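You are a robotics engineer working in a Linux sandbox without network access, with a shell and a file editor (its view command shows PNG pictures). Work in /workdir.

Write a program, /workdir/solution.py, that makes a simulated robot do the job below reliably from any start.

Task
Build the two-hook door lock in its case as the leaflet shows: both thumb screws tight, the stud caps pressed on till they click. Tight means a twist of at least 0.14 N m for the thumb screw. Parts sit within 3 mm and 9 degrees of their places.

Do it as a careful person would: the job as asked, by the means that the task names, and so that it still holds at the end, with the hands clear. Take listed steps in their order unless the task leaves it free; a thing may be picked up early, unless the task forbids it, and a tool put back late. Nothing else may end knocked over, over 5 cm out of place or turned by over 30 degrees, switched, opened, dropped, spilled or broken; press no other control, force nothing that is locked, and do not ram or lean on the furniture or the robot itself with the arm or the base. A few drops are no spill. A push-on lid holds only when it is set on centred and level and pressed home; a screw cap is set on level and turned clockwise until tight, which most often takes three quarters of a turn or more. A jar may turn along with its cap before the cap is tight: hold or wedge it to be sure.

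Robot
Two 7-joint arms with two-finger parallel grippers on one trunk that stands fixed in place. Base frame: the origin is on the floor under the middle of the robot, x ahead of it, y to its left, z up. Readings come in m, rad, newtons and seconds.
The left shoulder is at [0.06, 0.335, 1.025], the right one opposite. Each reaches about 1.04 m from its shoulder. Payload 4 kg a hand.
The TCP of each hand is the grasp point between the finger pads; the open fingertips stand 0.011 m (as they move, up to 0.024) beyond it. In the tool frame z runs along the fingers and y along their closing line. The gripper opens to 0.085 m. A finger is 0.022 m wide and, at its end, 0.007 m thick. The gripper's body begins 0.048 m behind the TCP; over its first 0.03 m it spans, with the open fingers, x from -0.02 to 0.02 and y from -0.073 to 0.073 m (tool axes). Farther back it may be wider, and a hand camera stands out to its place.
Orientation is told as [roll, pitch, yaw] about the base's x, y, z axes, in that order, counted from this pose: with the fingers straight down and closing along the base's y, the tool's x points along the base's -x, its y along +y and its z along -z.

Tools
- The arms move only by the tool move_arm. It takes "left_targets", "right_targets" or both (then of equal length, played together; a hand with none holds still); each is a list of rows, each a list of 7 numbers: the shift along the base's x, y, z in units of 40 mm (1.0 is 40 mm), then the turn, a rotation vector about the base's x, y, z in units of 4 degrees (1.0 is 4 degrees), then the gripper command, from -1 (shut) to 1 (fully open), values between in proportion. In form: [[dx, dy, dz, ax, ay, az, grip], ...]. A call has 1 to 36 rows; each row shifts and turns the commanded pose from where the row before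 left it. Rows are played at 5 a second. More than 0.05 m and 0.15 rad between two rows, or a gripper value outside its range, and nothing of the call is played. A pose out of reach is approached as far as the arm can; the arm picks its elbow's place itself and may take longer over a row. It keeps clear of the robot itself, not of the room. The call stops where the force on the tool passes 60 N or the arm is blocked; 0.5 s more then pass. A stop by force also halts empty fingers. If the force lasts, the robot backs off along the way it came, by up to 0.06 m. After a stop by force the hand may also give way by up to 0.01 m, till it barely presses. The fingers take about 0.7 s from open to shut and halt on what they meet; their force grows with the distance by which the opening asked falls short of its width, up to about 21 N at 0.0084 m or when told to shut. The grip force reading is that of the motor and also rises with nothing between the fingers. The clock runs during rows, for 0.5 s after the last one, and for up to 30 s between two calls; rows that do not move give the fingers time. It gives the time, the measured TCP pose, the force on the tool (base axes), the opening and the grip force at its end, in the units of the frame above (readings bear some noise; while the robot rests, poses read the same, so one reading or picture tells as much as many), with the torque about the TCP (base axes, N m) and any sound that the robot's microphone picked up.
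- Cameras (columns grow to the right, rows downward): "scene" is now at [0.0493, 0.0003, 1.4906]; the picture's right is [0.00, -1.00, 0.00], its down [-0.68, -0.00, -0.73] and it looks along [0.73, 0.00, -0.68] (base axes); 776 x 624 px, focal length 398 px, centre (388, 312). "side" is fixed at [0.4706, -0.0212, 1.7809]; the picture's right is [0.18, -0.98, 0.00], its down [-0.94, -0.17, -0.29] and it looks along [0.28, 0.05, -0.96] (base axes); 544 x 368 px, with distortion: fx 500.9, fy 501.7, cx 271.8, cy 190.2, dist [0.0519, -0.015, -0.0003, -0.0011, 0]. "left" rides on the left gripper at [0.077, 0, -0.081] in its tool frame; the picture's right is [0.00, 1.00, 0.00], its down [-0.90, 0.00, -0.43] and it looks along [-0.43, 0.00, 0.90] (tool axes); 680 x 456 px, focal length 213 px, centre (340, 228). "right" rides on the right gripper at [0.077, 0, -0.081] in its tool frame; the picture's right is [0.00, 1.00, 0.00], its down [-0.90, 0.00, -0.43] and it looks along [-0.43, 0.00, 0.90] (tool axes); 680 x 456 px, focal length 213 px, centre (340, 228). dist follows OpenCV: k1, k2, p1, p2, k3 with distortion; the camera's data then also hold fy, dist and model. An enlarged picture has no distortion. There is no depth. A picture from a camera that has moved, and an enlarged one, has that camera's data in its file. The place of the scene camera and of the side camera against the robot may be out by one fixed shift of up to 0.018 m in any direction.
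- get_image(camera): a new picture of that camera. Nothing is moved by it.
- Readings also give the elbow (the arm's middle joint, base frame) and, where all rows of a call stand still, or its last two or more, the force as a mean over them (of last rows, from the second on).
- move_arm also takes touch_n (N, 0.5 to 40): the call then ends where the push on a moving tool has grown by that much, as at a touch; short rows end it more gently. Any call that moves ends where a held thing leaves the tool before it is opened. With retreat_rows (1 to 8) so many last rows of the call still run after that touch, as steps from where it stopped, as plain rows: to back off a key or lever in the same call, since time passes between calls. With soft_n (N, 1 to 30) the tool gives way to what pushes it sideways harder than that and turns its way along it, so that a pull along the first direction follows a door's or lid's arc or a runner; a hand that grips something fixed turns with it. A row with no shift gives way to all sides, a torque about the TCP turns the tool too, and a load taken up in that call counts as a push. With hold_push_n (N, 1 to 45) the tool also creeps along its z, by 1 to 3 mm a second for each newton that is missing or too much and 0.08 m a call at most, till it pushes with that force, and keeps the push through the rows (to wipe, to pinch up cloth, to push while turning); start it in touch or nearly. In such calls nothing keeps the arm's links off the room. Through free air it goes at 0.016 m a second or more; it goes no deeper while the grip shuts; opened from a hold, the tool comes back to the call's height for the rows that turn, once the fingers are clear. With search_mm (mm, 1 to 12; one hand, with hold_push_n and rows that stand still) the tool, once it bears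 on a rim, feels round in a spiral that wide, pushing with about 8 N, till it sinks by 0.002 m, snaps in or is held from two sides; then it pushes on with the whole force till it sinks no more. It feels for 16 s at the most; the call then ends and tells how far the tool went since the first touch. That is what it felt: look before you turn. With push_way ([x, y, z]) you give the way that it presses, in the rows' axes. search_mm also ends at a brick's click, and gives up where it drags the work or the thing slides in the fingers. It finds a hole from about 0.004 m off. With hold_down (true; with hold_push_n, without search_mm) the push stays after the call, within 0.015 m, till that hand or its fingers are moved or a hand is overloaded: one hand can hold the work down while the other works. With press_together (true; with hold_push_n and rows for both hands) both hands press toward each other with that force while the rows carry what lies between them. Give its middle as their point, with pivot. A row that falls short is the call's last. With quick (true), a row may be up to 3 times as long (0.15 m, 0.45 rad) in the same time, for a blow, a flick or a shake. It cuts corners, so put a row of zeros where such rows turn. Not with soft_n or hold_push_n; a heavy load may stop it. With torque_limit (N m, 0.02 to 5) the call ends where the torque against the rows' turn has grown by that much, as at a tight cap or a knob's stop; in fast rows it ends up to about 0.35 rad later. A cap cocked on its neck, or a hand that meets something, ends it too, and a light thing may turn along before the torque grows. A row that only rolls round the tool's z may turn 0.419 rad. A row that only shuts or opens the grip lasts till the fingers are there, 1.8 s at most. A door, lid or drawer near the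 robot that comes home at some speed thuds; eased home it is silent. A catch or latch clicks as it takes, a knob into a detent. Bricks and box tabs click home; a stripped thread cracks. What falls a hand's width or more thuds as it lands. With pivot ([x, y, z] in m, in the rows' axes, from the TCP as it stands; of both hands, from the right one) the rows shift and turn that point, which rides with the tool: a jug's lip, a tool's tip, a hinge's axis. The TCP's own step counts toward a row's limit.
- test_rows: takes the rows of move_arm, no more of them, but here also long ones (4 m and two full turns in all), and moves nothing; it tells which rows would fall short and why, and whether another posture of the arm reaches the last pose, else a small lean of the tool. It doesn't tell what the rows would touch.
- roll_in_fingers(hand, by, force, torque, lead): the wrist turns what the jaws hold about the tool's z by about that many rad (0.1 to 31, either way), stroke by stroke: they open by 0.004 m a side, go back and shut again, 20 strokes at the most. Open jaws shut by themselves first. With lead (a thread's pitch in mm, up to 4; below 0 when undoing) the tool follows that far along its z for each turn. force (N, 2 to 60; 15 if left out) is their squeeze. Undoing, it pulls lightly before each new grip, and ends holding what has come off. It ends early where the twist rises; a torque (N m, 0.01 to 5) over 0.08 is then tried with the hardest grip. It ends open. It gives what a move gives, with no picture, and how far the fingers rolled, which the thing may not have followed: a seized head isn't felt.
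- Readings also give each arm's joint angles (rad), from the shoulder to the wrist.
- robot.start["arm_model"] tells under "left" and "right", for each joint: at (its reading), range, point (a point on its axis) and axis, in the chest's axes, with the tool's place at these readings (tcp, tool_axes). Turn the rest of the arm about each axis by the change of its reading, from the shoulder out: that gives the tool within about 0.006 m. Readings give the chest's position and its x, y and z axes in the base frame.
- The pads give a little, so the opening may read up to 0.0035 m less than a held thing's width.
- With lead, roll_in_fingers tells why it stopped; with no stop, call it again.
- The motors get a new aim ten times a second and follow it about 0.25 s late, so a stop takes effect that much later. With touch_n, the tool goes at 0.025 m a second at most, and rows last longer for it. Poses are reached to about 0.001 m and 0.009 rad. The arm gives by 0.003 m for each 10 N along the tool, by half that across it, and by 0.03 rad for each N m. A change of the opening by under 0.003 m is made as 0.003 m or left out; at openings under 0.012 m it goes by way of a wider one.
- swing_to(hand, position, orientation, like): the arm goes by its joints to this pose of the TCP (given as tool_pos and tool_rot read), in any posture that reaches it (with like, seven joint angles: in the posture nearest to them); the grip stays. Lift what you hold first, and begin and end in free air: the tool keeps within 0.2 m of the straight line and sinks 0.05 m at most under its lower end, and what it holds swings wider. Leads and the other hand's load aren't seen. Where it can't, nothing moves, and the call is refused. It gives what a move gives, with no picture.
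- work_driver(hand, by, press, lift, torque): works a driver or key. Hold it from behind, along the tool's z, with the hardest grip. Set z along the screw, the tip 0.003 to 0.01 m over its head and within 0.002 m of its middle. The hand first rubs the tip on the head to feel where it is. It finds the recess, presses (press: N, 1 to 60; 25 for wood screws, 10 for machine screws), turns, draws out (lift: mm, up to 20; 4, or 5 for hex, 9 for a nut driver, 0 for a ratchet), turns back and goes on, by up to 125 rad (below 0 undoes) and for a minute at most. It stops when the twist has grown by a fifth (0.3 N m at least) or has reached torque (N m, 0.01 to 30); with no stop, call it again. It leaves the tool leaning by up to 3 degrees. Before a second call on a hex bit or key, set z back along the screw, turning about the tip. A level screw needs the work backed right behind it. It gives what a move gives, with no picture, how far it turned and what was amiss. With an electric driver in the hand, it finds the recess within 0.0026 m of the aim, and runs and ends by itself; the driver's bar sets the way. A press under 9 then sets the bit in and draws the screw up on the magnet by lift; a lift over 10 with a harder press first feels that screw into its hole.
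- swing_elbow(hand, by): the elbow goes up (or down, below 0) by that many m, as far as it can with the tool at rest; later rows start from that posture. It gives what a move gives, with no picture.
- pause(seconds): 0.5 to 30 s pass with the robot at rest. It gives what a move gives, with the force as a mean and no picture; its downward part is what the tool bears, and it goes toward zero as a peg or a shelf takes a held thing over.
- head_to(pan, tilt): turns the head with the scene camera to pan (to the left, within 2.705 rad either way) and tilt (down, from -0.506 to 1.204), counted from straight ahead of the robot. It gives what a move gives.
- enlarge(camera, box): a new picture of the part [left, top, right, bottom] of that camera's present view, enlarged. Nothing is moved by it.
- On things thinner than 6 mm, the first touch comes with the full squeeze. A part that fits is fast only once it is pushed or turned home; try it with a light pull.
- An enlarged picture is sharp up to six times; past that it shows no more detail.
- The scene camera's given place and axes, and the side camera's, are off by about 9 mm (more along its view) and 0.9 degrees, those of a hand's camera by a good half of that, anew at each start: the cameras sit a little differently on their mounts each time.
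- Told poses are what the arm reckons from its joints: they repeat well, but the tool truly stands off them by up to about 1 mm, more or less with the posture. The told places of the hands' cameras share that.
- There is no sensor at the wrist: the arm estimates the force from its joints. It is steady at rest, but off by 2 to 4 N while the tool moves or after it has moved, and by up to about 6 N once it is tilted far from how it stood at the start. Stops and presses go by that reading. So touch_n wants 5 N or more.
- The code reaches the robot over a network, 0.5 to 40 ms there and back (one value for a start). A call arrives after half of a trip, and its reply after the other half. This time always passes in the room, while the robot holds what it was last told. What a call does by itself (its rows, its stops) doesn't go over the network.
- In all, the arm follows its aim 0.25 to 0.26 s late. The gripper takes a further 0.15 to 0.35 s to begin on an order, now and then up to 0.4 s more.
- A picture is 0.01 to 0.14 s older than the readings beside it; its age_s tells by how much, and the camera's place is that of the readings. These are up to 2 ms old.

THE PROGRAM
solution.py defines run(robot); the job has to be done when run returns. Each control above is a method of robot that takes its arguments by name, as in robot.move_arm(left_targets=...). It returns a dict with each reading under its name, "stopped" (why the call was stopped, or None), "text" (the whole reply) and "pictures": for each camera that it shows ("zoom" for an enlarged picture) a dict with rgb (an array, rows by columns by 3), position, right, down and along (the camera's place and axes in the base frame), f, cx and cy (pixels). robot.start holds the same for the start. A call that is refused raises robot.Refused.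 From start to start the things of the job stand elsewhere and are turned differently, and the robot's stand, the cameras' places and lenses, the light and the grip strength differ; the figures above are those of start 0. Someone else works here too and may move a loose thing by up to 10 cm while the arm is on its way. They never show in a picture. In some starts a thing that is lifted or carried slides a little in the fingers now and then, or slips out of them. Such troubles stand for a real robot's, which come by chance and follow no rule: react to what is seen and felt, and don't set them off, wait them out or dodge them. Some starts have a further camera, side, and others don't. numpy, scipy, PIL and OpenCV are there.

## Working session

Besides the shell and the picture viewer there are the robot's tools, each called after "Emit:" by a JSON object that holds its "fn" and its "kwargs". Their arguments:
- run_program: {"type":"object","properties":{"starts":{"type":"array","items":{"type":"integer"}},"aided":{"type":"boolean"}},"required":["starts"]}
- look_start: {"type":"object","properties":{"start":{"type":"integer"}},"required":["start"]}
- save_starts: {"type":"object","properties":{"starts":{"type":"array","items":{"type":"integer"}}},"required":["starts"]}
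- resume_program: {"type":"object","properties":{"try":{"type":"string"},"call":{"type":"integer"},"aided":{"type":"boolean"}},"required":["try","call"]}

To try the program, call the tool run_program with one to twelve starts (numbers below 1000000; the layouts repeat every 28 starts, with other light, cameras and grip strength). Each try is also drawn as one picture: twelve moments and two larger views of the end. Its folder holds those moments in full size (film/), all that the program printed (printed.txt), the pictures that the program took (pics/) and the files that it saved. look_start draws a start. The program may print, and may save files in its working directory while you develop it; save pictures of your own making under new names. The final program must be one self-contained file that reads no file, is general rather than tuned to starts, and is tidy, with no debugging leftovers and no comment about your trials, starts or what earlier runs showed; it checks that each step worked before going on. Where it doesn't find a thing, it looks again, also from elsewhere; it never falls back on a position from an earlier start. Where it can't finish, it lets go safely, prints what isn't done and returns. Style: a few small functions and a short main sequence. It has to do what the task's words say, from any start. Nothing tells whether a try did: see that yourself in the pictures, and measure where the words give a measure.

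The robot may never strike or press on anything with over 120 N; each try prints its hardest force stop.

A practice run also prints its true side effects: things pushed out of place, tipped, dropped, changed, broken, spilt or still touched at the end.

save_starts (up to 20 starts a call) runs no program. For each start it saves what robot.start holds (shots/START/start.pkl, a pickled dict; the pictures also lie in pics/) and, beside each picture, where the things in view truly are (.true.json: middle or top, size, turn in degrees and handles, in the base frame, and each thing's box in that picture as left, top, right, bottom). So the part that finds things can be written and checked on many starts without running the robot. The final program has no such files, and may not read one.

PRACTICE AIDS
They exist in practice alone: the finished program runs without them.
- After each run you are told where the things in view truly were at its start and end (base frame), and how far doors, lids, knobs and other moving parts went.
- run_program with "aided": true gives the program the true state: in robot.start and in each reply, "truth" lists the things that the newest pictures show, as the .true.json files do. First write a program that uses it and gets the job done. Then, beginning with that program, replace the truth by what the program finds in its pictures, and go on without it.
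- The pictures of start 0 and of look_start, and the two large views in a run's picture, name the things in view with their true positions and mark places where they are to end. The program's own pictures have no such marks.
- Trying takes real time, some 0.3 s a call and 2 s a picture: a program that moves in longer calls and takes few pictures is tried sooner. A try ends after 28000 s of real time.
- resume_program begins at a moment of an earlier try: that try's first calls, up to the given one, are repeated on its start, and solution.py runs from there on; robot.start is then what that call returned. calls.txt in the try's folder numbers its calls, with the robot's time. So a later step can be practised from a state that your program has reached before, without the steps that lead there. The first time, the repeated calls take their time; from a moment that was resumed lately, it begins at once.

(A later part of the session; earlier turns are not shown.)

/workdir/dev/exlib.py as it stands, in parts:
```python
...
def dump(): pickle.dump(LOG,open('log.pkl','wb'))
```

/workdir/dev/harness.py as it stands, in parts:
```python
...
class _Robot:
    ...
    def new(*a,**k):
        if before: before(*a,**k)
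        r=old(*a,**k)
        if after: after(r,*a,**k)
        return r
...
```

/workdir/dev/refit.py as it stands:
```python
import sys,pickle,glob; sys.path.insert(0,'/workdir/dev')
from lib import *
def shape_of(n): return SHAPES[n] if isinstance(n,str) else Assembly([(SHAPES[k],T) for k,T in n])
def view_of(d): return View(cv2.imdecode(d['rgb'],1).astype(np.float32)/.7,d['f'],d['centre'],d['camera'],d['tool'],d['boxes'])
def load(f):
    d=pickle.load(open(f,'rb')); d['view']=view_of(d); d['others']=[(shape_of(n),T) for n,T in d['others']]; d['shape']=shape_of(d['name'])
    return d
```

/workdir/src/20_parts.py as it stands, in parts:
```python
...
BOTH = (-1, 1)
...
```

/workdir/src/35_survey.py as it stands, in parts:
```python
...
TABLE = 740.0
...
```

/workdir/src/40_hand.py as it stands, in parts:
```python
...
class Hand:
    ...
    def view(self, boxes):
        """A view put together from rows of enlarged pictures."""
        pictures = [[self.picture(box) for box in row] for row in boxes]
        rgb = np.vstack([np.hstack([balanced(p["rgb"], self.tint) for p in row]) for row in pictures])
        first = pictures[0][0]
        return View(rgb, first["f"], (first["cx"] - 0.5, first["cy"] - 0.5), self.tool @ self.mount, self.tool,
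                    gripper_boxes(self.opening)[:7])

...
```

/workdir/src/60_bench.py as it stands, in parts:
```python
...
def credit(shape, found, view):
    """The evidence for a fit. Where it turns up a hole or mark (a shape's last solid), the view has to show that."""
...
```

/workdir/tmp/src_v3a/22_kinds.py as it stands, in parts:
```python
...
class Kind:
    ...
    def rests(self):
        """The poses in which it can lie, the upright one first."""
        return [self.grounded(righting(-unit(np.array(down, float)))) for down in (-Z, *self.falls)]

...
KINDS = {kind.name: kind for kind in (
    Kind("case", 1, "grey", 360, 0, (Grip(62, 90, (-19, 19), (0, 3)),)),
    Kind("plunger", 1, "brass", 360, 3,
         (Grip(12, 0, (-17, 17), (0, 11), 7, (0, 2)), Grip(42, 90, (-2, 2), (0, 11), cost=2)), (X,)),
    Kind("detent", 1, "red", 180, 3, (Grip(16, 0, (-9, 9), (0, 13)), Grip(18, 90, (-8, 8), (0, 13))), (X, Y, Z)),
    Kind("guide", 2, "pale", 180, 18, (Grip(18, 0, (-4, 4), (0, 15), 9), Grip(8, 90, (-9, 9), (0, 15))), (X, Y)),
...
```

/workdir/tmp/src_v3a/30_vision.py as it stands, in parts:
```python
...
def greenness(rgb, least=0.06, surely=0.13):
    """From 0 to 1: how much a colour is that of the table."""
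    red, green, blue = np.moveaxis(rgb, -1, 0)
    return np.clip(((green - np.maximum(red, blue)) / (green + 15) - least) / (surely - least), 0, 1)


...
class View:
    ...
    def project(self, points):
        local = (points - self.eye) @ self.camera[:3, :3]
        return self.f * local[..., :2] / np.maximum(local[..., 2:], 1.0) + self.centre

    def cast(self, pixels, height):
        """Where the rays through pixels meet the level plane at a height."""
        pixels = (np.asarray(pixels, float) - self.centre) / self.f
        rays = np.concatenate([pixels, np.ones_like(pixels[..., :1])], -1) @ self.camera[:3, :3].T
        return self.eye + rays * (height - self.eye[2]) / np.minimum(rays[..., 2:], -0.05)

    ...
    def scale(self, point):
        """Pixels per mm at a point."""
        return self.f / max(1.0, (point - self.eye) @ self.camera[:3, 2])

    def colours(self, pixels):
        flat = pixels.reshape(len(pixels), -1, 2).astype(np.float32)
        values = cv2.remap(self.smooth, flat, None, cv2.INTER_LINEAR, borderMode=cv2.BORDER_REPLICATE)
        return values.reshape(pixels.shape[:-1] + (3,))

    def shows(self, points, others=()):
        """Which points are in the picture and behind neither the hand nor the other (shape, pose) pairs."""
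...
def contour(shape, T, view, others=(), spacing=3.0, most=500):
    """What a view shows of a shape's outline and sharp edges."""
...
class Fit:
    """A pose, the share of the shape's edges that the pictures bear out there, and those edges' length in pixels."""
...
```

```bash
cd /workdir && cat > dev/t_rest2.py <<'E'
from refit import *
R=pickle.load(open('/workdir/tmp/rests.pkl','rb'))
def feats(shape,T,v,others):
    c=contour(shape,T,v,others)
    if len(c.points)<12: return 0,1,1
    px=v.project(c.points); s=v.scale(c.points[0]); o=c.outline
    ins=v.colours((px-max(3,.8*s)*c.normals)[:,None])[:,0]; out=v.colours((px+max(3,.8*s)*c.normals)[:,None])[:,0]
    return np.mean(((greenness(ins)<.5)&(greenness(out)>.5))[o]), np.mean(greenness(ins)[o]>.5), np.mean(greenness(out)[o]<.5)
OUT=[]
for f,name,fits in R:
    d=load(f); v=d['view']; kind=KINDS[name]; rows=[]
    for T,s,l in fits:
        r=int(np.argmax([rest[2,:3]@T[2,:3] for rest in kind.rests])); F=Fit(T,s,l)
        if s>.3: rows.append((r,T,s,F.evidence,credit(kind.shape,F,v),*feats(kind.shape,T,v,d['others'])))
    OUT.append((f,name,rows))
pickle.dump(OUT,open('/workdir/tmp/rests2.pkl','wb'))
E
cd dev && time python t_rest2.py && cat > t_rest3.py <<'E'
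import pickle,numpy as np,sys
OUT=pickle.load(open('/workdir/tmp/rests2.pkl','rb'))
def best(rows,key):
    b={}
    for r in rows:
        if r[0] not in b or key(r)>key(b[r[0]]): b[r[0]]=r
    return sorted(b.values(),key=key,reverse=True)
old=lambda r:r[4]; new=lambda r:r[4]*r[5]**2
for f,name,rows in OUT:
    if not rows: continue
    a,b=best(rows,old),best(rows,new)
    ma=old(a[1])/max(old(a[0]),1e-6) if len(a)>1 else 0; mb=new(b[1])/max(new(b[0]),1e-6) if len(b)>1 else 0
    if a[0][0]!=b[0][0] or ma>.7 or mb>.7:
        print(f[14:-4],name,'old',a[0][0],f'{ma:.2f} new',b[0][0],f'{mb:.2f}',' | '.join(f'r{r[0]} s{r[2]:.2f} e{r[3]:.0f} c{r[4]:.0f} g{r[5]:.2f} in{r[6]:.2f} out{r[7]:.2f}' for r in b[:2]))
E
python t_rest3.py
```

```text
015_start1/f007 plunger old 1 0.22 new 0 0.49 r0 s0.39 e37 c37 g0.38 in0.00 out0.62 | r1 s0.58 e168 c168 g0.12 in0.09 out0.79
015_start1/f145 lever old 1 0.87 new 2 0.87 r2 s0.69 e316 c316 g0.97 in0.03 out0.00 | r1 s0.72 e362 c362 g0.85 in0.02 out0.13
015_start1/f162 cylinder old 0 0.46 new 0 0.82 r0 s0.79 e301 c482 g0.75 in0.00 out0.25 | r2 s0.79 e223 c223 g1.00 in0.00 out0.00
015_start1/f164 cap old 0 0.74 new 0 0.48 r0 s0.60 e88 c88 g0.96 in0.04 out0.00 | r2 s0.67 e130 c65 g0.77 in0.03 out0.19
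015_start1/f174 lever old 2 0.83 new 2 0.71 r2 s0.51 e129 c129 g0.95 in0.05 out0.00 | r1 s0.47 e106 c106 g0.88 in0.05 out0.08
015_start2/f052 cap old 2 0.84 new 0 0.76 r0 s0.48 e39 c39 g0.82 in0.17 out0.00 | r2 s0.61 e91 c46 g0.66 in0.14 out0.20
015_start2/f055 cap old 0 0.90 new 0 0.51 r0 s0.49 e46 c46 g0.70 in0.30 out0.00 | r2 s0.57 e80 c40 g0.53 in0.26 out0.21
015_start2/f061 screw old 0 0.70 new 0 0.24 r0 s0.56 e97 c97 g1.00 in0.00 out0.00 | r3 s0.45 e48 c48 g0.69 in0.06 out0.24
015_start2/f062 cap old 2 0.89 new 0 0.77 r0 s0.47 e37 c37 g0.75 in0.25 out0.00 | r1 s0.46 e38 c38 g0.65 in0.35 out0.00
015_start2/f066 spindle old 0 0.09 new 1 0.56 r1 s0.56 e8 c8 g0.89 in0.00 out0.11 | r0 s0.64 e84 c84 g0.20 in0.00 out0.80
015_start6/f092 spindle old 0 0.02 new 1 0.45 r1 s0.38 e1 c1 g0.83 in0.08 out0.08 | r0 s0.45 e23 c23 g0.14 in0.00 out0.86
015_start6/f104 cylinder old 0 0.42 new 0 0.77 r0 s0.64 e193 c309 g0.78 in0.00 out0.22 | r2 s0.65 e144 c144 g1.00 in0.00 out0.00
015_start8/f003 plunger old 0 0.77 new 0 0.49 r0 s0.58 e201 c201 g1.00 in0.00 out0.00 | r1 s0.53 e155 c155 g0.80 in0.09 out0.11
015_start8/f060 cylinder old 0 0.39 new 0 0.78 r0 s0.69 e260 c416 g0.71 in0.00 out0.29 | r2 s0.67 e164 c164 g1.00 in0.00 out0.00
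015_start8/f065 cap old 0 0.72 new 0 0.53 r0 s0.59 e88 c88 g0.92 in0.08 out0.00 | r1 s0.52 e63 c63 g0.79 in0.21 out0.00
015_start8/f066 lever old 0 0.83 new 0 0.59 r0 s0.54 e141 c141 g1.00 in0.00 out0.00 | r3 s0.65 e233 c117 g0.84 in0.00 out0.16
015_start8/f149 cap old 0 0.79 new 0 0.71 r0 s0.58 e78 c78 g0.84 in0.16 out0.00 | r1 s0.50 e56 c56 g0.83 in0.17 out0.00
015_start8/f152 cylinder old 0 0.46 new 0 0.88 r0 s0.66 e225 c361 g0.72 in0.00 out0.28 | r2 s0.67 e164 c164 g1.00 in0.00 out0.00
015_start8/f163 cylinder old 0 0.41 new 0 0.79 r0 s0.76 e301 c482 g0.72 in0.00 out0.28 | r2 s0.74 e198 c198 g1.00 in0.00 out0.00
015_start8/f173 cap old 0 0.72 new 0 0.58 r0 s0.64 e100 c100 g0.90 in0.10 out0.00 | r1 s0.54 e72 c72 g0.81 in0.19 out0.00
020_start0/f023 guide old 0 0.86 new 0 0.66 r0 s0.80 e187 c187 g0.99 in0.01 out0.00 | r1 s0.78 e160 c160 g0.87 in0.00 out0.13
020_start0/f033 cylinder old 0 0.39 new 0 0.75 r0 s0.75 e298 c477 g0.72 in0.00 out0.28 | r2 s0.73 e187 c187 g1.00 in0.00 out0.00
020_start0/f035 cylinder old 0 0.77 new 1 0.88 r1 s0.76 e188 c188 g1.00 in0.00 out0.00 | r0 s0.76 e278 c278 g0.77 in0.00 out0.23
020_start0/f037 cylinder old 0 0.68 new 1 0.88 r1 s0.77 e183 c183 g0.97 in0.00 out0.03 | r0 s0.75 e270 c270 g0.75 in0.00 out0.25
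020_start0/f040 cylinder old 0 0.89 new 1 0.83 r1 s0.73 e194 c194 g1.00 in0.00 out0.00 | r0 s0.71 e239 c239 g0.82 in0.00 out0.18
020_start0/f042 cylinder old 0 0.66 new 1 0.86 r1 s0.76 e169 c169 g1.00 in0.00 out0.00 | r0 s0.73 e257 c257 g0.75 in0.00 out0.25
020_start0/f043 cylinder old 0 0.85 new 1 0.83 r1 s0.69 e172 c172 g1.00 in0.00 out0.00 | r0 s0.68 e222 c222 g0.80 in0.00 out0.20
020_start0/f045 cylinder old 0 0.69 new 1 0.85 r1 s0.76 e180 c180 g1.00 in0.00 out0.00 | r0 s0.75 e275 c275 g0.75 in0.00 out0.25
020_start1/f001 cylinder old 0 0.36 new 0 0.73 r0 s0.69 e237 c379 g0.70 in0.00 out0.30 | r2 s0.64 e135 c135 g1.00 in0.00 out0.00
020_start1/f003 cylinder old 0 0.75 new 0 0.94 r0 s0.80 e343 c343 g0.76 in0.00 out0.24 | r1 s0.75 e185 c185 g1.00 in0.00 out0.00
020_start1/f006 cylinder old 0 0.92 new 1 0.66 r1 s0.81 e207 c207 g1.00 in0.00 out0.00 | r0 s0.70 e259 c259 g0.73 in0.01 out0.27
020_start2/f001 guide old 0 0.78 new 0 0.60 r0 s0.79 e179 c179 g1.00 in0.00 out0.00 | r1 s0.71 e138 c138 g0.88 in0.00 out0.12
020_start2/f002 guide old 0 0.88 new 0 0.67 r0 s0.73 e155 c155 g1.00 in0.00 out0.00 | r1 s0.71 e135 c135 g0.87 in0.00 out0.13
020_start2/f003 guide old 0 0.95 new 0 0.74 r0 s0.73 e154 c154 g1.00 in0.00 out0.00 | r1 s0.73 e146 c146 g0.88 in0.00 out0.12
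020_start2/f023 cap old 0 0.79 new 0 0.50 r0 s0.52 e50 c50 g0.70 in0.30 out0.00 | r2 s0.57 e79 c40 g0.55 in0.23 out0.21
020_start2/f047 cap old 0 0.98 new 0 0.70 r0 s0.50 e47 c47 g0.69 in0.31 out0.00 | r1 s0.46 e39 c39 g0.63 in0.37 out0.00
020_start2/f050 cap old 0 0.74 new 0 0.42 r0 s0.54 e57 c57 g0.75 in0.25 out0.00 | r2 s0.59 e85 c43 g0.56 in0.23 out0.22
020_start2/f052 spindle old 1 0.75 new 1 0.66 r1 s0.48 e71 c71 g0.42 in0.00 out0.58 | r0 s0.45 e54 c54 g0.39 in0.00 out0.61
020_start3/f014 cylinder old 0 0.45 new 0 0.89 r0 s0.69 e250 c399 g0.71 in0.00 out0.29 | r2 s0.71 e181 c181 g1.00 in0.00 out0.00
020_start3/f019 cylinder old 2 0.77 new 1 0.73 r1 s0.75 e208 c208 g0.99 in0.00 out0.01 | r2 s0.71 e270 c270 g0.74 in0.00 out0.26
020_start3/f023 cylinder old 2 0.92 new 1 0.74 r1 s0.80 e234 c234 g1.00 in0.00 out0.00 | r2 s0.75 e275 c275 g0.80 in0.00 out0.20
020_start3/f025 cylinder old 0 0.50 new 2 0.96 r2 s0.76 e203 c203 g1.00 in0.00 out0.00 | r0 s0.73 e253 c405 g0.69 in0.00 out0.31
020_start3/f032 guide old 0 0.89 new 0 0.70 r0 s0.76 e171 c171 g1.00 in0.00 out0.00 | r1 s0.75 e153 c153 g0.89 in0.00 out0.11
020_start3/f033 guide old 0 0.88 new 0 0.69 r0 s0.78 e178 c178 g1.00 in0.00 out0.00 | r1 s0.76 e156 c156 g0.89 in0.00 out0.11
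022_start14/f008 detent old 0 0.54 new 0 0.71 r0 s0.81 e305 c489 g0.87 in0.00 out0.13 | r3 s0.89 e260 c260 g1.00 in0.00 out0.00
022_start14/f096 cylinder old 0 0.42 new 0 0.83 r0 s0.73 e290 c464 g0.71 in0.00 out0.29 | r2 s0.73 e195 c195 g1.00 in0.00 out0.00
022_start15/f003 plunger old 1 0.55 new 1 0.96 r1 s0.58 e183 c183 g0.76 in0.14 out0.10 | r0 s0.47 e101 c101 g1.00 in0.00 out0.00
022_start15/f004 plunger old 0 0.84 new 0 0.59 r0 s0.49 e120 c120 g1.00 in0.00 out0.00 | r1 s0.48 e102 c102 g0.83 in0.15 out0.02
022_start15/f006 plunger old 1 0.56 new 0 1.00 r0 s0.46 e94 c94 g1.00 in0.00 out0.00 | r1 s0.56 e168 c168 g0.75 in0.15 out0.10
022_start15/f007 plunger old 0 0.96 new 0 0.69 r0 s0.43 e68 c68 g0.97 in0.03 out0.00 | r1 s0.43 e63 c63 g0.84 in0.15 out0.01
022_start15/f013 plunger old 0 0.94 new 0 0.63 r0 s0.52 e148 c148 g0.99 in0.01 out0.00 | r1 s0.52 e139 c139 g0.81 in0.16 out0.03
022_start15/f016 detent old 0 0.53 new 0 0.70 r0 s0.78 e300 c479 g0.86 in0.00 out0.14 | r3 s0.85 e252 c252 g1.00 in0.00 out0.00
022_start15/f019 guide old 0 0.79 new 0 0.78 r0 s0.82 e211 c211 g1.00 in0.00 out0.00 | r1 s0.76 e167 c167 g0.99 in0.00 out0.01
022_start15/f027 plunger old 1 0.54 new 1 0.94 r1 s0.57 e171 c171 g0.76 in0.14 out0.11 | r0 s0.46 e93 c93 g1.00 in0.00 out0.00
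022_start15/f030 plunger old 1 0.62 new 0 0.87 r0 s0.47 e102 c102 g1.00 in0.00 out0.00 | r1 s0.56 e165 c165 g0.73 in0.14 out0.13
022_start15/f036 plunger old 1 0.54 new 1 0.88 r1 s0.55 e163 c163 g0.78 in0.14 out0.07 | r0 s0.45 e88 c88 g1.00 in0.00 out0.00
022_start15/f039 detent old 0 0.56 new 0 0.73 r0 s0.81 e324 c518 g0.88 in0.00 out0.12 | r3 s0.91 e290 c290 g1.00 in0.00 out0.00
022_start15/f047 cylinder old 0 0.40 new 0 0.84 r0 s0.71 e232 c371 g0.69 in0.00 out0.31 | r2 s0.65 e148 c148 g1.00 in0.00 out0.00
022_start15/f050 plunger old 0 0.74 new 0 0.57 r0 s0.45 e85 c85 g0.96 in0.04 out0.00 | r1 s0.43 e63 c63 g0.84 in0.15 out0.01
022_start15/f052 plunger old 1 0.61 new 0 0.86 r0 s0.48 e108 c108 g1.00 in0.00 out0.00 | r1 s0.57 e177 c177 g0.72 in0.14 out0.13
022_start16/f024 guide old 0 0.88 new 0 0.88 r0 s0.90 e251 c251 g1.00 in0.00 out0.00 | r1 s0.89 e221 c221 g1.00 in0.00 out0.00
022_start16/f082 spindle old 0 0.02 new 1 0.00 r1 s0.40 e2 c2 g0.80 in0.20 out0.00 | r0 s0.78 e120 c120 g0.00 in0.00 out1.00
022_start17/f095 cylinder old 0 0.39 new 0 0.87 r0 s0.76 e258 c413 g0.67 in0.00 out0.33 | r2 s0.70 e163 c163 g1.00 in0.00 out0.00
022_start17/f096 cylinder old 0 0.37 new 0 0.74 r0 s0.79 e288 c460 g0.71 in0.00 out0.29 | r2 s0.73 e171 c171 g1.00 in0.00 out0.00
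real	0m6.654s
user	0m6.263s
sys	0m0.537s
```

```bash
cd /workdir && cat > dev/t_rest2.py <<'E'
from refit import *
R=pickle.load(open('/workdir/tmp/rests.pkl','rb'))
def feats(shape,T,view,others):
    c=contour(shape,T,view,others)
    if len(c.points)<12: return 0,1,1,0
    pixels, step = view.project(c.points), 0.8 * view.scale(T[:3,3]) * c.normals
    free = view.shows(view.cast(pixels + step, TABLE), [(shape, T), *others])
    if not free.any(): return 1,0,0,0
    inside, outside = (view.colours((pixels + s * step)[free][None])[0] for s in BOTH)
    i=(greenness(inside)>.5)&(inside[:,1]>0.6*outside[:,1]); o=greenness(outside)<.5
    return 1-np.mean(i|o),i.mean(),o.mean(),free.sum()
OUT=[]
for f,name,fits in R:
    d=load(f); v=d['view']; kind=KINDS[name]; rows=[]
    for T,s,l in fits:
        r=int(np.argmax([rest[2,:3]@T[2,:3] for rest in kind.rests])); F=Fit(T,s,l)
        if s>.3: rows.append((r,T,s,F.evidence,credit(kind.shape,F,v),*feats(kind.shape,T,v,d['others'])))
    OUT.append((f,name,rows))
pickle.dump(OUT,open('/workdir/tmp/rests2.pkl','wb'))
E
cd dev && time python t_rest2.py && sed -i 's/r\[5\]\*\*2/r[5]**5/; s/if a\[0\]\[0\]!=b\[0\]\[0\] or ma>.7 or mb>.7/if a[0][0]!=b[0][0] or mb>.6 or b[0][5]<.9/' t_rest3.py && python t_rest3.py
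```

```text
015_start1/f003 faceplate old 0 0.02 new 0 0.00 r0 s0.91 e676 c1081 g0.60 in0.01 out0.39 | r1 s0.37 e24 c24 g0.22 in0.36 out0.42
015_start1/f007 plunger old 1 0.22 new 0 0.11 r0 s0.39 e37 c37 g0.30 in0.00 out0.70 | r1 s0.52 e145 c145 g0.15 in0.12 out0.73
015_start1/f012 detent old 0 0.46 new 0 0.75 r0 s0.77 e287 c459 g0.82 in0.00 out0.18 | r3 s0.78 e211 c211 g0.90 in0.00 out0.10
015_start1/f041 hub old 0 0.11 new 0 0.10 r0 s0.77 e447 c447 g0.85 in0.00 out0.15 | r1 s0.42 e50 c50 g0.84 in0.05 out0.13
015_start1/f046 hook old 0 0.00 new 0 0.00 r0 s0.69 e456 c456 g0.83 in0.12 out0.05
015_start1/f051 hook old 0 0.00 new 0 0.00 r0 s0.71 e476 c476 g0.81 in0.12 out0.07
015_start1/f065 hook old 0 0.00 new 0 0.00 r0 s0.77 e502 c502 g0.87 in0.11 out0.02
015_start1/f066 hook old 0 0.00 new 0 0.00 r0 s0.67 e432 c432 g0.84 in0.15 out0.02
015_start1/f080 hook old 0 0.00 new 0 0.00 r0 s0.77 e496 c496 g0.88 in0.10 out0.01
015_start1/f081 hook old 0 0.00 new 0 0.00 r0 s0.67 e433 c433 g0.85 in0.13 out0.02
015_start1/f101 faceplate old 0 0.00 new 0 0.00 r0 s0.93 e706 c1129 g0.63 in0.01 out0.36
015_start1/f111 screw old 0 0.23 new 0 0.04 r0 s0.56 e107 c107 g0.81 in0.00 out0.19 | r3 s0.38 e15 c15 g0.62 in0.00 out0.38
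015_start1/f116 screw old 0 0.19 new 0 0.01 r0 s0.64 e140 c140 g0.85 in0.00 out0.15 | r3 s0.39 e18 c18 g0.45 in0.00 out0.55
015_start1/f142 lever old 0 0.60 new 0 0.63 r0 s0.63 e209 c209 g0.96 in0.00 out0.04 | r3 s0.66 e252 c126 g0.97 in0.00 out0.03
015_start1/f145 lever old 1 0.87 new 1 0.87 r1 s0.72 e364 c364 g1.00 in0.00 out0.00 | r2 s0.69 e316 c316 g1.00 in0.00 out0.00
015_start1/f163 cap old 0 0.64 new 0 0.64 r0 s0.61 e92 c92 g1.00 in0.00 out0.00 | r2 s0.65 e118 c59 g1.00 in0.00 out0.00
015_start1/f164 cap old 0 0.74 new 0 0.74 r0 s0.60 e88 c88 g1.00 in0.00 out0.00 | r2 s0.67 e130 c65 g1.00 in0.00 out0.00
015_start1/f165 handle old 0 0.00 new 0 0.00 r0 s0.77 e391 c195 g0.71 in0.00 out0.29
015_start1/f174 lever old 2 0.83 new 2 0.66 r2 s0.51 e129 c129 g0.97 in0.03 out0.00 | r1 s0.47 e106 c106 g0.93 in0.04 out0.04
015_start1/f181 cylinder old 0 0.29 new 0 0.26 r0 s0.72 e232 c372 g0.86 in0.00 out0.14 | r2 s0.59 e109 c109 g0.83 in0.00 out0.17
015_start1/f186 handle old 0 0.00 new 0 0.00 r0 s0.76 e419 c209 g0.78 in0.00 out0.22
015_start1/f191 cap old 0 0.68 new 0 0.68 r0 s0.66 e111 c111 g1.00 in0.00 out0.00 | r2 s0.72 e151 c76 g1.00 in0.00 out0.00
015_start1/f211 cap old 0 0.68 new 0 0.68 r0 s0.63 e101 c101 g1.00 in0.00 out0.00 | r2 s0.69 e137 c69 g1.00 in0.00 out0.00
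015_start1/f212 cap old 0 0.64 new 0 0.64 r0 s0.64 e94 c94 g1.00 in0.00 out0.00 | r2 s0.67 e120 c60 g1.00 in0.00 out0.00
015_start2/f003 plunger old 0 0.16 new 0 0.01 r0 s0.62 e210 c210 g0.84 in0.01 out0.15 | r1 s0.40 e34 c34 g0.51 in0.11 out0.38
015_start2/f004 plunger old 0 -0.01 new 0 -0.00 r0 s0.64 e223 c223 g0.81 in0.00 out0.19 | r1 s0.35 e-3 c-3 g0.42 in0.05 out0.53
015_start2/f005 plunger old 0 0.03 new 0 0.00 r0 s0.62 e205 c205 g0.86 in0.00 out0.14 | r1 s0.36 e6 c6 g0.49 in0.08 out0.43
015_start2/f010 detent old 0 0.46 new 0 0.94 r0 s0.76 e261 c418 g0.85 in0.00 out0.14 | r3 s0.77 e192 c192 g0.99 in0.00 out0.01
015_start2/f025 hub old 0 0.16 new 0 0.17 r0 s0.72 e347 c347 g0.82 in0.00 out0.18 | r1 s0.43 e54 c54 g0.83 in0.01 out0.16
015_start2/f035 hook old 0 0.00 new 0 0.00 r0 s0.54 e266 c266 g0.65 in0.34 out0.01
015_start2/f045 faceplate old 0 -0.04 new 0 -0.04 r0 s0.95 e669 c1071 g0.45 in0.01 out0.55 | r1 s0.30 e-45 c-45 g0.45 in0.42 out0.13
015_start2/f052 cap old 2 0.84 new 2 0.80 r2 s0.61 e91 c46 g1.00 in0.00 out0.00 | r0 s0.48 e39 c39 g0.99 in0.00 out0.01
015_start2/f055 cap old 0 0.90 new 0 0.95 r0 s0.49 e46 c46 g0.99 in0.00 out0.01 | r2 s0.57 e82 c41 g1.00 in0.00 out0.00
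015_start2/f061 screw old 0 0.70 new 0 0.11 r0 s0.55 e93 c93 g0.84 in0.00 out0.16 | r3 s0.45 e46 c46 g0.62 in0.07 out0.31
015_start2/f062 cap old 2 0.89 new 2 0.71 r2 s0.58 e85 c42 g1.00 in0.00 out0.00 | r1 s0.46 e38 c38 g0.95 in0.05 out0.00
015_start2/f064 handle old 0 0.00 new 0 0.00 r0 s0.80 e410 c205 g0.72 in0.00 out0.28
015_start2/f065 screw old 0 0.19 new 0 0.00 r0 s0.60 e114 c114 g0.86 in0.00 out0.14 | r2 s0.39 e21 c21 g0.35 in0.00 out0.65
015_start2/f067 cylinder old 0 0.30 new 0 0.38 r0 s0.61 e164 c262 g0.81 in0.00 out0.19 | r2 s0.53 e78 c78 g0.85 in0.00 out0.15
015_start6/f001 plunger old 0 0.22 new 0 0.03 r0 s0.60 e208 c208 g0.81 in0.00 out0.19 | r1 s0.42 e45 c45 g0.53 in0.04 out0.43
015_start6/f006 detent old 0 0.45 new 3 0.39 r3 s0.66 e141 c141 g0.99 in0.00 out0.01 | r0 s0.67 e195 c312 g0.70 in0.00 out0.30
015_start6/f029 hub old 0 -0.06 new 0 -0.01 r0 s0.72 e366 c366 g0.90 in0.00 out0.10 | r1 s0.32 e-22 c-22 g0.65 in0.00 out0.35
015_start6/f040 hook old 0 0.00 new 0 0.00 r0 s0.80 e616 c616 g0.90 in0.02 out0.08
015_start6/f045 hook old 0 0.00 new 0 0.00 r0 s0.61 e358 c358 g0.72 in0.27 out0.01
015_start6/f061 faceplate old 0 -0.04 new 0 -0.84 r0 s0.94 e643 c1029 g0.16 in0.01 out0.84 | r1 s0.31 e-44 c-44 g0.28 in0.43 out0.29
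015_start6/f071 screw old 0 0.14 new 0 0.01 r0 s0.61 e128 c128 g0.88 in0.00 out0.12 | r3 s0.39 e18 c18 g0.52 in0.00 out0.48
015_start6/f076 screw old 0 0.04 new 0 0.00 r0 s0.63 e138 c138 g0.65 in0.00 out0.35 | r1 s0.36 e6 c6 g0.12 in0.07 out0.82
015_start6/f109 handle old 0 0.00 new 0 0.00 r0 s0.79 e429 c687 g0.85 in0.00 out0.15
015_start6/f123 handle old 0 0.00 new 0 0.00 r0 s0.77 e386 c193 g0.68 in0.00 out0.32
015_start6/f124 handle old 0 0.00 new 0 0.00 r0 s0.76 e412 c206 g0.72 in0.00 out0.28
015_start8/f008 detent old 0 0.47 new 0 0.60 r0 s0.80 e312 c499 g0.87 in0.00 out0.13 | r3 s0.81 e233 c233 g0.91 in0.00 out0.09
015_start8/f022 detent old 0 0.39 new 0 0.76 r0 s0.72 e257 c412 g0.83 in0.00 out0.17 | r3 s0.67 e161 c161 g0.95 in0.00 out0.05
015_start8/f023 lever old 0 0.58 new 0 0.99 r0 s0.71 e259 c259 g0.90 in0.00 out0.10 | r3 s0.76 e299 c149 g1.00 in0.00 out0.00
015_start8/f024 detent old 0 0.39 new 0 0.51 r0 s0.78 e299 c478 g0.79 in0.00 out0.21 | r3 s0.71 e181 c181 g0.84 in0.00 out0.16
015_start8/f054 faceplate old 0 -0.05 new 0 -0.01 r0 s0.93 e690 c1103 g0.63 in0.01 out0.36 | r1 s0.30 e-53 c-53 g0.44 in0.45 out0.11
015_start8/f055 hook old 0 0.00 new 0 0.00 r0 s0.68 e368 c368 g0.80 in0.20 out0.00
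015_start8/f056 hook old 0 0.00 new 0 0.00 r0 s0.71 e406 c406 g0.86 in0.11 out0.03
015_start8/f057 hub old 0 0.12 new 0 0.04 r0 s0.78 e360 c360 g0.85 in0.01 out0.14 | r1 s0.40 e40 c40 g0.68 in0.09 out0.23
015_start8/f058 detent old 0 0.49 new 0 0.66 r0 s0.77 e301 c482 g0.90 in0.00 out0.10 | r3 s0.80 e233 c233 g0.96 in0.00 out0.04
015_start8/f065 cap old 0 0.72 new 0 0.65 r0 s0.59 e88 c88 g0.98 in0.00 out0.02 | r2 s0.62 e104 c52 g1.00 in0.00 out0.00
015_start8/f066 lever old 0 0.83 new 3 0.99 r3 s0.65 e233 c117 g1.00 in0.00 out0.00 | r0 s0.54 e135 c135 g0.97 in0.00 out0.03
015_start8/f084 hub old 0 0.13 new 0 0.20 r0 s0.77 e409 c409 g0.70 in0.00 out0.30 | r1 s0.41 e52 c52 g0.77 in0.02 out0.22
015_start8/f108 faceplate old 0 0.00 new 0 0.00 r0 s0.93 e693 c1108 g0.62 in0.01 out0.37
015_start8/f141 spindle old 0 -0.05 new 0 -0.00 r0 s0.52 e41 c41 g0.10 in0.00 out0.90 | r1 s0.32 e-5 c-5 g0.00 in0.66 out0.34
015_start8/f149 cap old 0 0.79 new 0 0.64 r0 s0.58 e78 c78 g0.99 in0.00 out0.01 | r2 s0.60 e95 c47 g1.00 in0.00 out0.00
015_start8/f150 handle old 0 0.00 new 0 0.00 r0 s0.79 e385 c617 g0.68 in0.00 out0.32
015_start8/f151 lever old 0 0.55 new 0 0.78 r0 s0.77 e304 c304 g0.93 in0.00 out0.07 | r3 s0.84 e333 c166 g1.00 in0.00 out0.00
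015_start8/f153 cap old 0 0.63 new 0 0.62 r0 s0.60 e90 c90 g1.00 in0.00 out0.00 | r2 s0.63 e111 c56 g1.00 in0.00 out0.00
015_start8/f154 lever old 0 0.55 new 0 0.75 r0 s0.76 e348 c348 g0.94 in0.00 out0.06 | r3 s0.78 e380 c190 g1.00 in0.00 out0.00
015_start8/f155 lever old 0 0.54 new 3 0.98 r3 s0.79 e289 c144 g1.00 in0.00 out0.00 | r0 s0.73 e266 c266 g0.88 in0.00 out0.12
015_start8/f156 lever old 0 0.55 new 0 0.85 r0 s0.73 e322 c322 g0.92 in0.00 out0.08 | r3 s0.78 e359 c179 g1.00 in0.00 out0.00
015_start8/f168 handle old 0 0.00 new 0 0.00 r0 s0.80 e445 c711 g0.79 in0.00 out0.21
015_start8/f173 cap old 0 0.72 new 0 0.62 r0 s0.64 e100 c100 g0.98 in0.00 out0.02 | r1 s0.54 e72 c72 g0.95 in0.05 out0.00
015_start8/f178 cap old 0 0.66 new 0 0.64 r0 s0.59 e86 c86 g0.98 in0.00 out0.02 | r2 s0.60 e100 c50 g1.00 in0.00 out0.00
020_start0/f005 screw old 1 -0.04 new 1 -0.01 r1 s0.65 e168 c168 g0.88 in0.00 out0.12 | r3 s0.32 e-16 c-16 g0.57 in0.00 out0.43
020_start0/f016 handle old 0 0.00 new 0 0.00 r0 s0.73 e373 c597 g0.69 in0.00 out0.31
020_start0/f017 handle old 1 0.00 new 1 0.00 r1 s0.45 e152 c152 g0.65 in0.15 out0.19
020_start0/f018 handle old 1 0.00 new 1 0.00 r1 s0.42 e99 c99 g0.61 in0.14 out0.24
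020_start0/f020 handle old 1 0.00 new 1 0.00 r1 s0.68 e487 c487 g0.82 in0.02 out0.16
020_start0/f022 handle old 0 0.00 new 0 0.00 r0 s0.63 e254 c127 g0.53 in0.00 out0.47
020_start0/f035 cylinder old 0 0.77 new 0 0.74 r0 s0.76 e278 c278 g0.99 in0.00 out0.01 | r1 s0.69 e214 c214 g0.98 in0.00 out0.02
020_start0/f036 spindle old 0 0.00 new 0 0.00 r0 s0.54 e98 c98 g0.81 in0.19 out0.00
020_start0/f037 cylinder old 0 0.68 new 0 0.65 r0 s0.75 e270 c270 g0.96 in0.00 out0.04 | r1 s0.64 e182 c182 g0.96 in0.00 out0.04
020_start0/f038 plunger old 0 0.09 new 0 0.01 r0 s0.64 e258 c258 g0.86 in0.00 out0.14 | r1 s0.38 e24 c24 g0.55 in0.05 out0.40
020_start0/f039 plunger old 0 0.25 new 0 0.03 r0 s0.61 e202 c202 g0.83 in0.00 out0.17 | r1 s0.44 e53 c53 g0.53 in0.04 out0.43
020_start0/f040 cylinder old 0 0.89 new 0 0.87 r0 s0.71 e239 c239 g0.99 in0.00 out0.01 | r1 s0.65 e213 c213 g0.98 in0.00 out0.02
020_start0/f041 plunger old 0 0.38 new 0 0.04 r0 s0.60 e202 c202 g0.83 in0.00 out0.17 | r1 s0.46 e71 c71 g0.53 in0.05 out0.42
020_start0/f042 cylinder old 0 0.66 new 0 0.67 r0 s0.73 e257 c257 g0.98 in0.00 out0.02 | r1 s0.76 e169 c169 g0.99 in0.00 out0.01
020_start0/f043 cylinder old 0 0.85 new 0 0.85 r0 s0.68 e222 c222 g0.98 in0.00 out0.02 | r1 s0.62 e189 c189 g0.98 in0.00 out0.02
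020_start0/f045 cylinder old 0 0.69 new 0 0.78 r0 s0.75 e275 c275 g0.95 in0.00 out0.05 | r1 s0.76 e180 c180 g0.99 in0.00 out0.01
020_start1/f001 cylinder old 0 0.36 new 0 0.28 r0 s0.69 e237 c379 g0.90 in0.00 out0.10 | r2 s0.64 e134 c134 g0.86 in0.00 out0.14
020_start1/f003 cylinder old 0 0.75 new 0 0.67 r0 s0.80 e343 c343 g0.99 in0.00 out0.01 | r1 s0.72 e256 c256 g0.97 in0.00 out0.03
020_start1/f005 faceplate old 0 0.15 new 0 0.01 r0 s0.94 e689 c345 g0.53 in0.01 out0.46 | r1 s0.40 e53 c53 g0.28 in0.40 out0.33
020_start1/f006 cylinder old 0 0.92 new 0 0.88 r0 s0.70 e259 c259 g0.99 in0.00 out0.01 | r1 s0.72 e240 c240 g0.98 in0.00 out0.02
020_start1/f009 faceplate old 0 0.21 new 0 0.02 r0 s0.93 e678 c339 g0.58 in0.01 out0.41 | r1 s0.42 e71 c71 g0.37 in0.39 out0.23
020_start1/f015 screw old 1 -0.29 new 1 -0.01 r1 s0.47 e58 c58 g0.79 in0.20 out0.01 | r2 s0.32 e-17 c-17 g0.41 in0.23 out0.36
020_start1/f018 screw old 0 0.14 new 0 0.00 r0 s0.61 e126 c126 g0.81 in0.00 out0.19 | r3 s0.36 e6 c6 g0.44 in0.00 out0.56
020_start1/f019 spindle old 0 0.03 new 0 0.00 r0 s0.72 e107 c107 g0.81 in0.00 out0.19 | r1 s0.37 e4 c4 g0.30 in0.51 out0.19
020_start1/f026 detent old 0 0.51 new 0 0.80 r0 s0.79 e306 c490 g0.88 in0.00 out0.12 | r3 s0.84 e245 c245 g0.97 in0.00 out0.03
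020_start1/f027 detent old 2 0.46 new 2 0.14 r2 s0.69 e161 c161 g0.86 in0.00 out0.14 | r3 s0.46 e57 c57 g0.72 in0.02 out0.26
020_start1/f030 detent old 0 0.46 new 0 0.80 r0 s0.78 e304 c486 g0.77 in0.00 out0.23 | r3 s0.79 e221 c221 g0.86 in0.00 out0.14
020_start1/f038 cap old 0 0.68 new 0 0.68 r0 s0.58 e81 c81 g1.00 in0.00 out0.00 | r2 s0.62 e110 c55 g1.00 in0.00 out0.00
020_start1/f043 handle old 0 0.00 new 0 0.00 r0 s0.76 e435 c696 g0.81 in0.00 out0.19
020_start1/f049 handle old 0 0.00 new 0 0.00 r0 s0.77 e387 c620 g0.71 in0.00 out0.29
020_start2/f001 guide old 0 0.78 new 0 0.84 r0 s0.78 e176 c176 g0.88 in0.00 out0.12 | r1 s0.71 e139 c139 g0.89 in0.00 out0.11
020_start2/f002 guide old 0 0.88 new 0 0.77 r0 s0.71 e148 c148 g0.90 in0.00 out0.10 | r1 s0.71 e135 c135 g0.87 in0.00 out0.13
020_start2/f003 guide old 0 0.95 new 0 0.84 r0 s0.73 e154 c154 g0.93 in0.00 out0.07 | r1 s0.73 e146 c146 g0.90 in0.00 out0.10
020_start2/f004 handle old 0 0.00 new 0 0.00 r0 s0.71 e356 c569 g0.77 in0.00 out0.23
020_start2/f007 screw old 3 0.17 new 3 0.12 r3 s0.47 e54 c54 g0.79 in0.05 out0.16 | r2 s0.37 e9 c9 g0.74 in0.02 out0.24
020_start2/f012 handle old 0 0.00 new 0 0.00 r0 s0.78 e398 c199 g0.67 in0.00 out0.33
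020_start2/f013 screw old 1 -0.44 new 1 -0.01 r1 s0.46 e55 c55 g0.68 in0.26 out0.06 | r3 s0.30 e-24 c-24 g0.29 in0.19 out0.52
020_start2/f014 detent old 0 0.42 new 0 0.61 r0 s0.72 e272 c435 g0.91 in0.00 out0.09 | r3 s0.70 e184 c184 g0.98 in0.00 out0.02
020_start2/f021 cap old 0 0.69 new 0 0.69 r0 s0.56 e63 c63 g1.00 in0.00 out0.00 | r2 s0.59 e87 c43 g1.00 in0.00 out0.00
020_start2/f023 cap old 0 0.79 new 0 0.79 r0 s0.52 e50 c50 g1.00 in0.00 out0.00 | r2 s0.57 e79 c40 g1.00 in0.00 out0.00
020_start2/f043 hook old 0 0.00 new 0 0.00 r0 s0.66 e338 c338 g0.79 in0.21 out0.00
020_start2/f046 hub old 0 -0.03 new 0 -0.01 r0 s0.67 e292 c292 g0.88 in0.00 out0.12 | r1 s0.34 e-8 c-8 g0.73 in0.00 out0.27
020_start2/f047 cap old 0 0.98 new 2 0.92 r2 s0.61 e93 c47 g1.00 in0.00 out0.00 | r0 s0.49 e45 c45 g0.99 in0.00 out0.01
020_start2/f049 hub old 0 0.21 new 0 0.07 r0 s0.66 e287 c287 g0.87 in0.00 out0.13 | r1 s0.44 e61 c61 g0.69 in0.00 out0.31
020_start2/f050 cap old 0 0.74 new 0 0.74 r0 s0.54 e57 c57 g1.00 in0.00 out0.00 | r2 s0.59 e85 c43 g1.00 in0.00 out0.00
020_start2/f052 spindle old 1 0.75 new 0 0.74 r0 s0.45 e54 c54 g0.47 in0.00 out0.53 | r1 s0.48 e71 c71 g0.41 in0.00 out0.59
020_start2/f053 spindle old 0 0.64 new 0 0.30 r0 s0.52 e95 c95 g0.54 in0.00 out0.46 | r1 s0.46 e61 c61 g0.47 in0.00 out0.53
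020_start3/f005 faceplate old 0 -0.01 new 0 -0.00 r0 s0.96 e660 c330 g0.78 in0.01 out0.20 | r1 s0.35 e-2 c-2 g0.43 in0.47 out0.10
020_start3/f006 detent old 0 0.47 new 0 0.65 r0 s0.79 e290 c463 g0.92 in0.00 out0.08 | r3 s0.80 e216 c216 g0.99 in0.00 out0.01
020_start3/f012 detent old 0 0.45 new 0 0.72 r0 s0.79 e290 c464 g0.87 in0.00 out0.13 | r3 s0.79 e208 c208 g0.96 in0.00 out0.04
020_start3/f013 lever old 0 0.47 new 0 0.61 r0 s0.63 e266 c266 g0.95 in0.02 out0.03 | r3 s0.63 e272 c136 g0.99 in0.01 out0.00
020_start3/f015 cylinder old 2 0.11 new 2 0.07 r2 s0.57 e104 c104 g0.85 in0.10 out0.05 | r0 s0.38 e23 c12 g0.77 in0.16 out0.07
020_start3/f016 lever old 1 0.64 new 1 0.64 r1 s0.62 e218 c218 g1.00 in0.00 out0.00 | r2 s0.52 e139 c139 g1.00 in0.00 out0.00
020_start3/f017 cylinder old 2 0.29 new 2 0.22 r2 s0.72 e159 c159 g0.83 in0.00 out0.17 | r0 s0.50 e98 c49 g0.77 in0.00 out0.23
020_start3/f019 cylinder old 2 0.77 new 2 0.81 r2 s0.71 e270 c270 g0.97 in0.00 out0.03 | r1 s0.75 e208 c208 g0.98 in0.00 out0.02
020_start3/f020 lever old 1 0.62 new 1 0.62 r1 s0.64 e250 c250 g1.00 in0.00 out0.00 | r2 s0.51 e154 c154 g1.00 in0.00 out0.00
020_start3/f022 lever old 0 0.56 new 0 0.66 r0 s0.58 e175 c175 g0.97 in0.00 out0.03 | r3 s0.59 e195 c97 g1.00 in0.00 out0.00
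020_start3/f023 cylinder old 2 0.92 new 2 0.95 r2 s0.75 e275 c275 g0.98 in0.00 out0.02 | r1 s0.80 e234 c234 g1.00 in0.00 out0.00
020_start3/f032 guide old 0 0.89 new 0 0.60 r0 s0.76 e171 c171 g0.99 in0.00 out0.01 | r1 s0.63 e115 c115 g0.97 in0.00 out0.03
020_start3/f033 guide old 0 0.88 new 0 0.65 r0 s0.78 e178 c178 g0.99 in0.00 out0.01 | r1 s0.61 e109 c109 g1.00 in0.00 out0.00
020_start3/f034 faceplate old 0 0.28 new 0 0.03 r0 s0.96 e737 c369 g0.88 in0.01 out0.11 | r1 s0.43 e98 c98 g0.57 in0.30 out0.12
020_start3/f035 faceplate old 1 0.00 new 1 0.00 r1 s0.51 e272 c272 g0.64 in0.32 out0.04
020_start3/f038 faceplate old 0 -0.02 new 0 -0.00 r0 s0.96 e687 c1100 g0.61 in0.00 out0.38 | r1 s0.33 e-26 c-26 g0.29 in0.39 out0.32
022_start14/f003 plunger old 0 0.15 new 0 0.02 r0 s0.54 e149 c149 g0.85 in0.00 out0.15 | r1 s0.38 e23 c23 g0.59 in0.09 out0.32
022_start14/f008 detent old 0 0.54 new 0 0.84 r0 s0.81 e305 c489 g0.90 in0.00 out0.10 | r3 s0.90 e263 c263 g0.99 in0.00 out0.01
022_start14/f023 hub old 0 0.04 new 0 0.03 r0 s0.74 e381 c381 g0.84 in0.00 out0.16 | r1 s0.37 e15 c15 g0.81 in0.03 out0.15
022_start14/f028 hook old 0 0.00 new 0 0.00 r0 s0.66 e412 c412 g0.82 in0.17 out0.01
022_start14/f033 hook old 0 0.00 new 0 0.00 r0 s0.61 e283 c283 g0.72 in0.25 out0.03
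022_start14/f043 faceplate old 0 -0.04 new 0 -0.01 r0 s0.91 e704 c352 g0.57 in0.01 out0.42 | r1 s0.34 e-14 c-14 g0.46 in0.44 out0.12
022_start14/f053 screw old 0 0.42 new 0 0.02 r0 s0.45 e54 c54 g0.80 in0.01 out0.20 | r2 s0.39 e23 c23 g0.44 in0.00 out0.56
022_start14/f058 screw old 0 0.16 new 0 0.10 r0 s0.59 e118 c118 g0.88 in0.00 out0.12 | r3 s0.39 e18 c18 g0.81 in0.01 out0.19
022_start14/f101 handle old 0 0.00 new 0 0.00 r0 s0.77 e420 c672 g0.71 in0.00 out0.29
022_start15/f003 plunger old 1 0.55 new 0 0.56 r0 s0.47 e101 c101 g0.97 in0.00 out0.03 | r1 s0.57 e176 c176 g0.77 in0.14 out0.09
022_start15/f005 faceplate old 0 0.00 new 0 0.00 r0 s0.92 e661 c331 g0.89 in0.00 out0.11
022_start15/f006 plunger old 1 0.56 new 0 0.54 r0 s0.46 e94 c94 g0.96 in0.00 out0.04 | r1 s0.55 e161 c161 g0.76 in0.15 out0.09
022_start15/f011 handle old 0 0.00 new 0 0.00 r0 s0.80 e574 c918 g0.87 in0.00 out0.13
022_start15/f012 hook old 0 0.00 new 0 0.00 r0 s0.68 e378 c378 g0.81 in0.15 out0.03
022_start15/f015 lever old 0 0.46 new 0 0.40 r0 s0.64 e236 c236 g0.88 in0.12 out0.00 | r3 s0.60 e217 c108 g0.85 in0.15 out0.00
022_start15/f016 detent old 0 0.53 new 0 0.64 r0 s0.78 e300 c479 g0.95 in0.00 out0.05 | r3 s0.85 e252 c252 g0.99 in0.00 out0.01
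022_start15/f019 guide old 0 0.79 new 0 0.81 r0 s0.82 e211 c211 g0.99 in0.01 out0.00 | r1 s0.76 e167 c167 g1.00 in0.00 out0.00
022_start15/f022 hook old 0 0.00 new 0 0.00 r0 s0.73 e428 c428 g0.80 in0.13 out0.08
022_start15/f026 faceplate old 0 -0.09 new 0 -0.00 r0 s0.95 e694 c347 g0.90 in0.00 out0.10 | r1 s0.32 e-30 c-30 g0.46 in0.42 out0.12
022_start15/f027 plunger old 1 0.54 new 0 0.71 r0 s0.46 e93 c93 g0.95 in0.00 out0.05 | r1 s0.53 e142 c142 g0.81 in0.14 out0.05
022_start15/f030 plunger old 1 0.62 new 0 0.57 r0 s0.47 e102 c102 g0.93 in0.00 out0.07 | r1 s0.56 e165 c165 g0.76 in0.14 out0.10
022_start15/f034 handle old 0 0.00 new 0 0.00 r0 s0.80 e565 c905 g0.85 in0.00 out0.15
022_start15/f035 hook old 0 0.00 new 0 0.00 r0 s0.65 e341 c341 g0.80 in0.17 out0.04
022_start15/f036 plunger old 1 0.54 new 0 0.68 r0 s0.45 e88 c88 g0.96 in0.00 out0.04 | r1 s0.55 e161 c161 g0.78 in0.14 out0.07
022_start15/f039 detent old 0 0.56 new 0 0.63 r0 s0.81 e324 c518 g0.96 in0.00 out0.04 | r3 s0.91 e290 c290 g0.99 in0.00 out0.01
022_start15/f045 hook old 0 0.00 new 0 0.00 r0 s0.72 e428 c428 g0.77 in0.14 out0.09
022_start15/f051 faceplate old 0 0.06 new 0 0.01 r0 s0.95 e749 c374 g0.89 in0.00 out0.11 | r1 s0.37 e22 c22 g0.58 in0.33 out0.09
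022_start15/f052 plunger old 1 0.61 new 0 0.48 r0 s0.48 e108 c108 g0.96 in0.00 out0.03 | r1 s0.50 e120 c120 g0.81 in0.12 out0.06
022_start16/f007 plunger old 0 0.68 new 0 0.11 r0 s0.50 e123 c123 g0.90 in0.00 out0.10 | r1 s0.47 e83 c83 g0.62 in0.10 out0.27
022_start16/f012 detent old 0 0.41 new 0 0.63 r0 s0.75 e252 c403 g0.91 in0.00 out0.09 | r3 s0.71 e165 c165 g0.99 in0.00 out0.01
022_start16/f013 detent old 0 0.47 new 0 0.75 r0 s0.77 e274 c439 g0.92 in0.00 out0.08 | r3 s0.80 e214 c214 g1.00 in0.00 out0.00
022_start16/f024 guide old 0 0.88 new 0 0.88 r0 s0.90 e251 c251 g1.00 in0.00 out0.00 | r1 s0.89 e221 c221 g1.00 in0.00 out0.00
022_start16/f041 hook old 0 0.00 new 0 0.00 r0 s0.62 e404 c404 g0.60 in0.38 out0.03
022_start16/f051 faceplate old 0 0.02 new 0 0.10 r0 s0.93 e659 c1055 g0.34 in0.01 out0.66 | r1 s0.36 e17 c17 g0.48 in0.37 out0.16
022_start16/f066 screw old 0 0.31 new 0 0.11 r0 s0.59 e118 c118 g0.85 in0.00 out0.15 | r3 s0.40 e25 c25 g0.74 in0.06 out0.20
022_start16/f099 handle old 0 0.00 new 0 0.00 r0 s0.81 e454 c726 g0.82 in0.00 out0.18
022_start17/f008 detent old 0 0.51 new 0 0.65 r0 s0.78 e292 c466 g0.94 in0.00 out0.06 | r3 s0.84 e237 c237 g0.99 in0.00 out0.01
022_start17/f023 hub old 0 -0.00 new 0 -0.00 r0 s0.72 e375 c375 g0.88 in0.00 out0.12 | r1 s0.35 e-0 c-0 g0.76 in0.08 out0.16
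022_start17/f028 hook old 0 0.00 new 0 0.00 r0 s0.66 e418 c418 g0.80 in0.15 out0.05
022_start17/f043 faceplate old 0 0.00 new 0 0.00 r0 s0.91 e634 c317 g0.48 in0.01 out0.52
022_start17/f094 cylinder old 0 0.26 new 0 0.22 r0 s0.63 e169 c270 g0.90 in0.00 out0.10 | r2 s0.52 e68 c68 g0.87 in0.00 out0.13
022_start17/f101 handle old 0 0.00 new 0 0.00 r0 s0.76 e408 c653 g0.77 in0.00 out0.23
022_start17/f102 handle old 0 0.00 new 0 0.00 r0 s0.78 e397 c635 g0.80 in0.00 out0.20
022_start17/f103 handle old 0 0.00 new 0 0.00 r0 s0.78 e399 c639 g0.82 in0.00 out0.18
real	0m9.251s
user	0m8.984s
sys	0m0.271s
```

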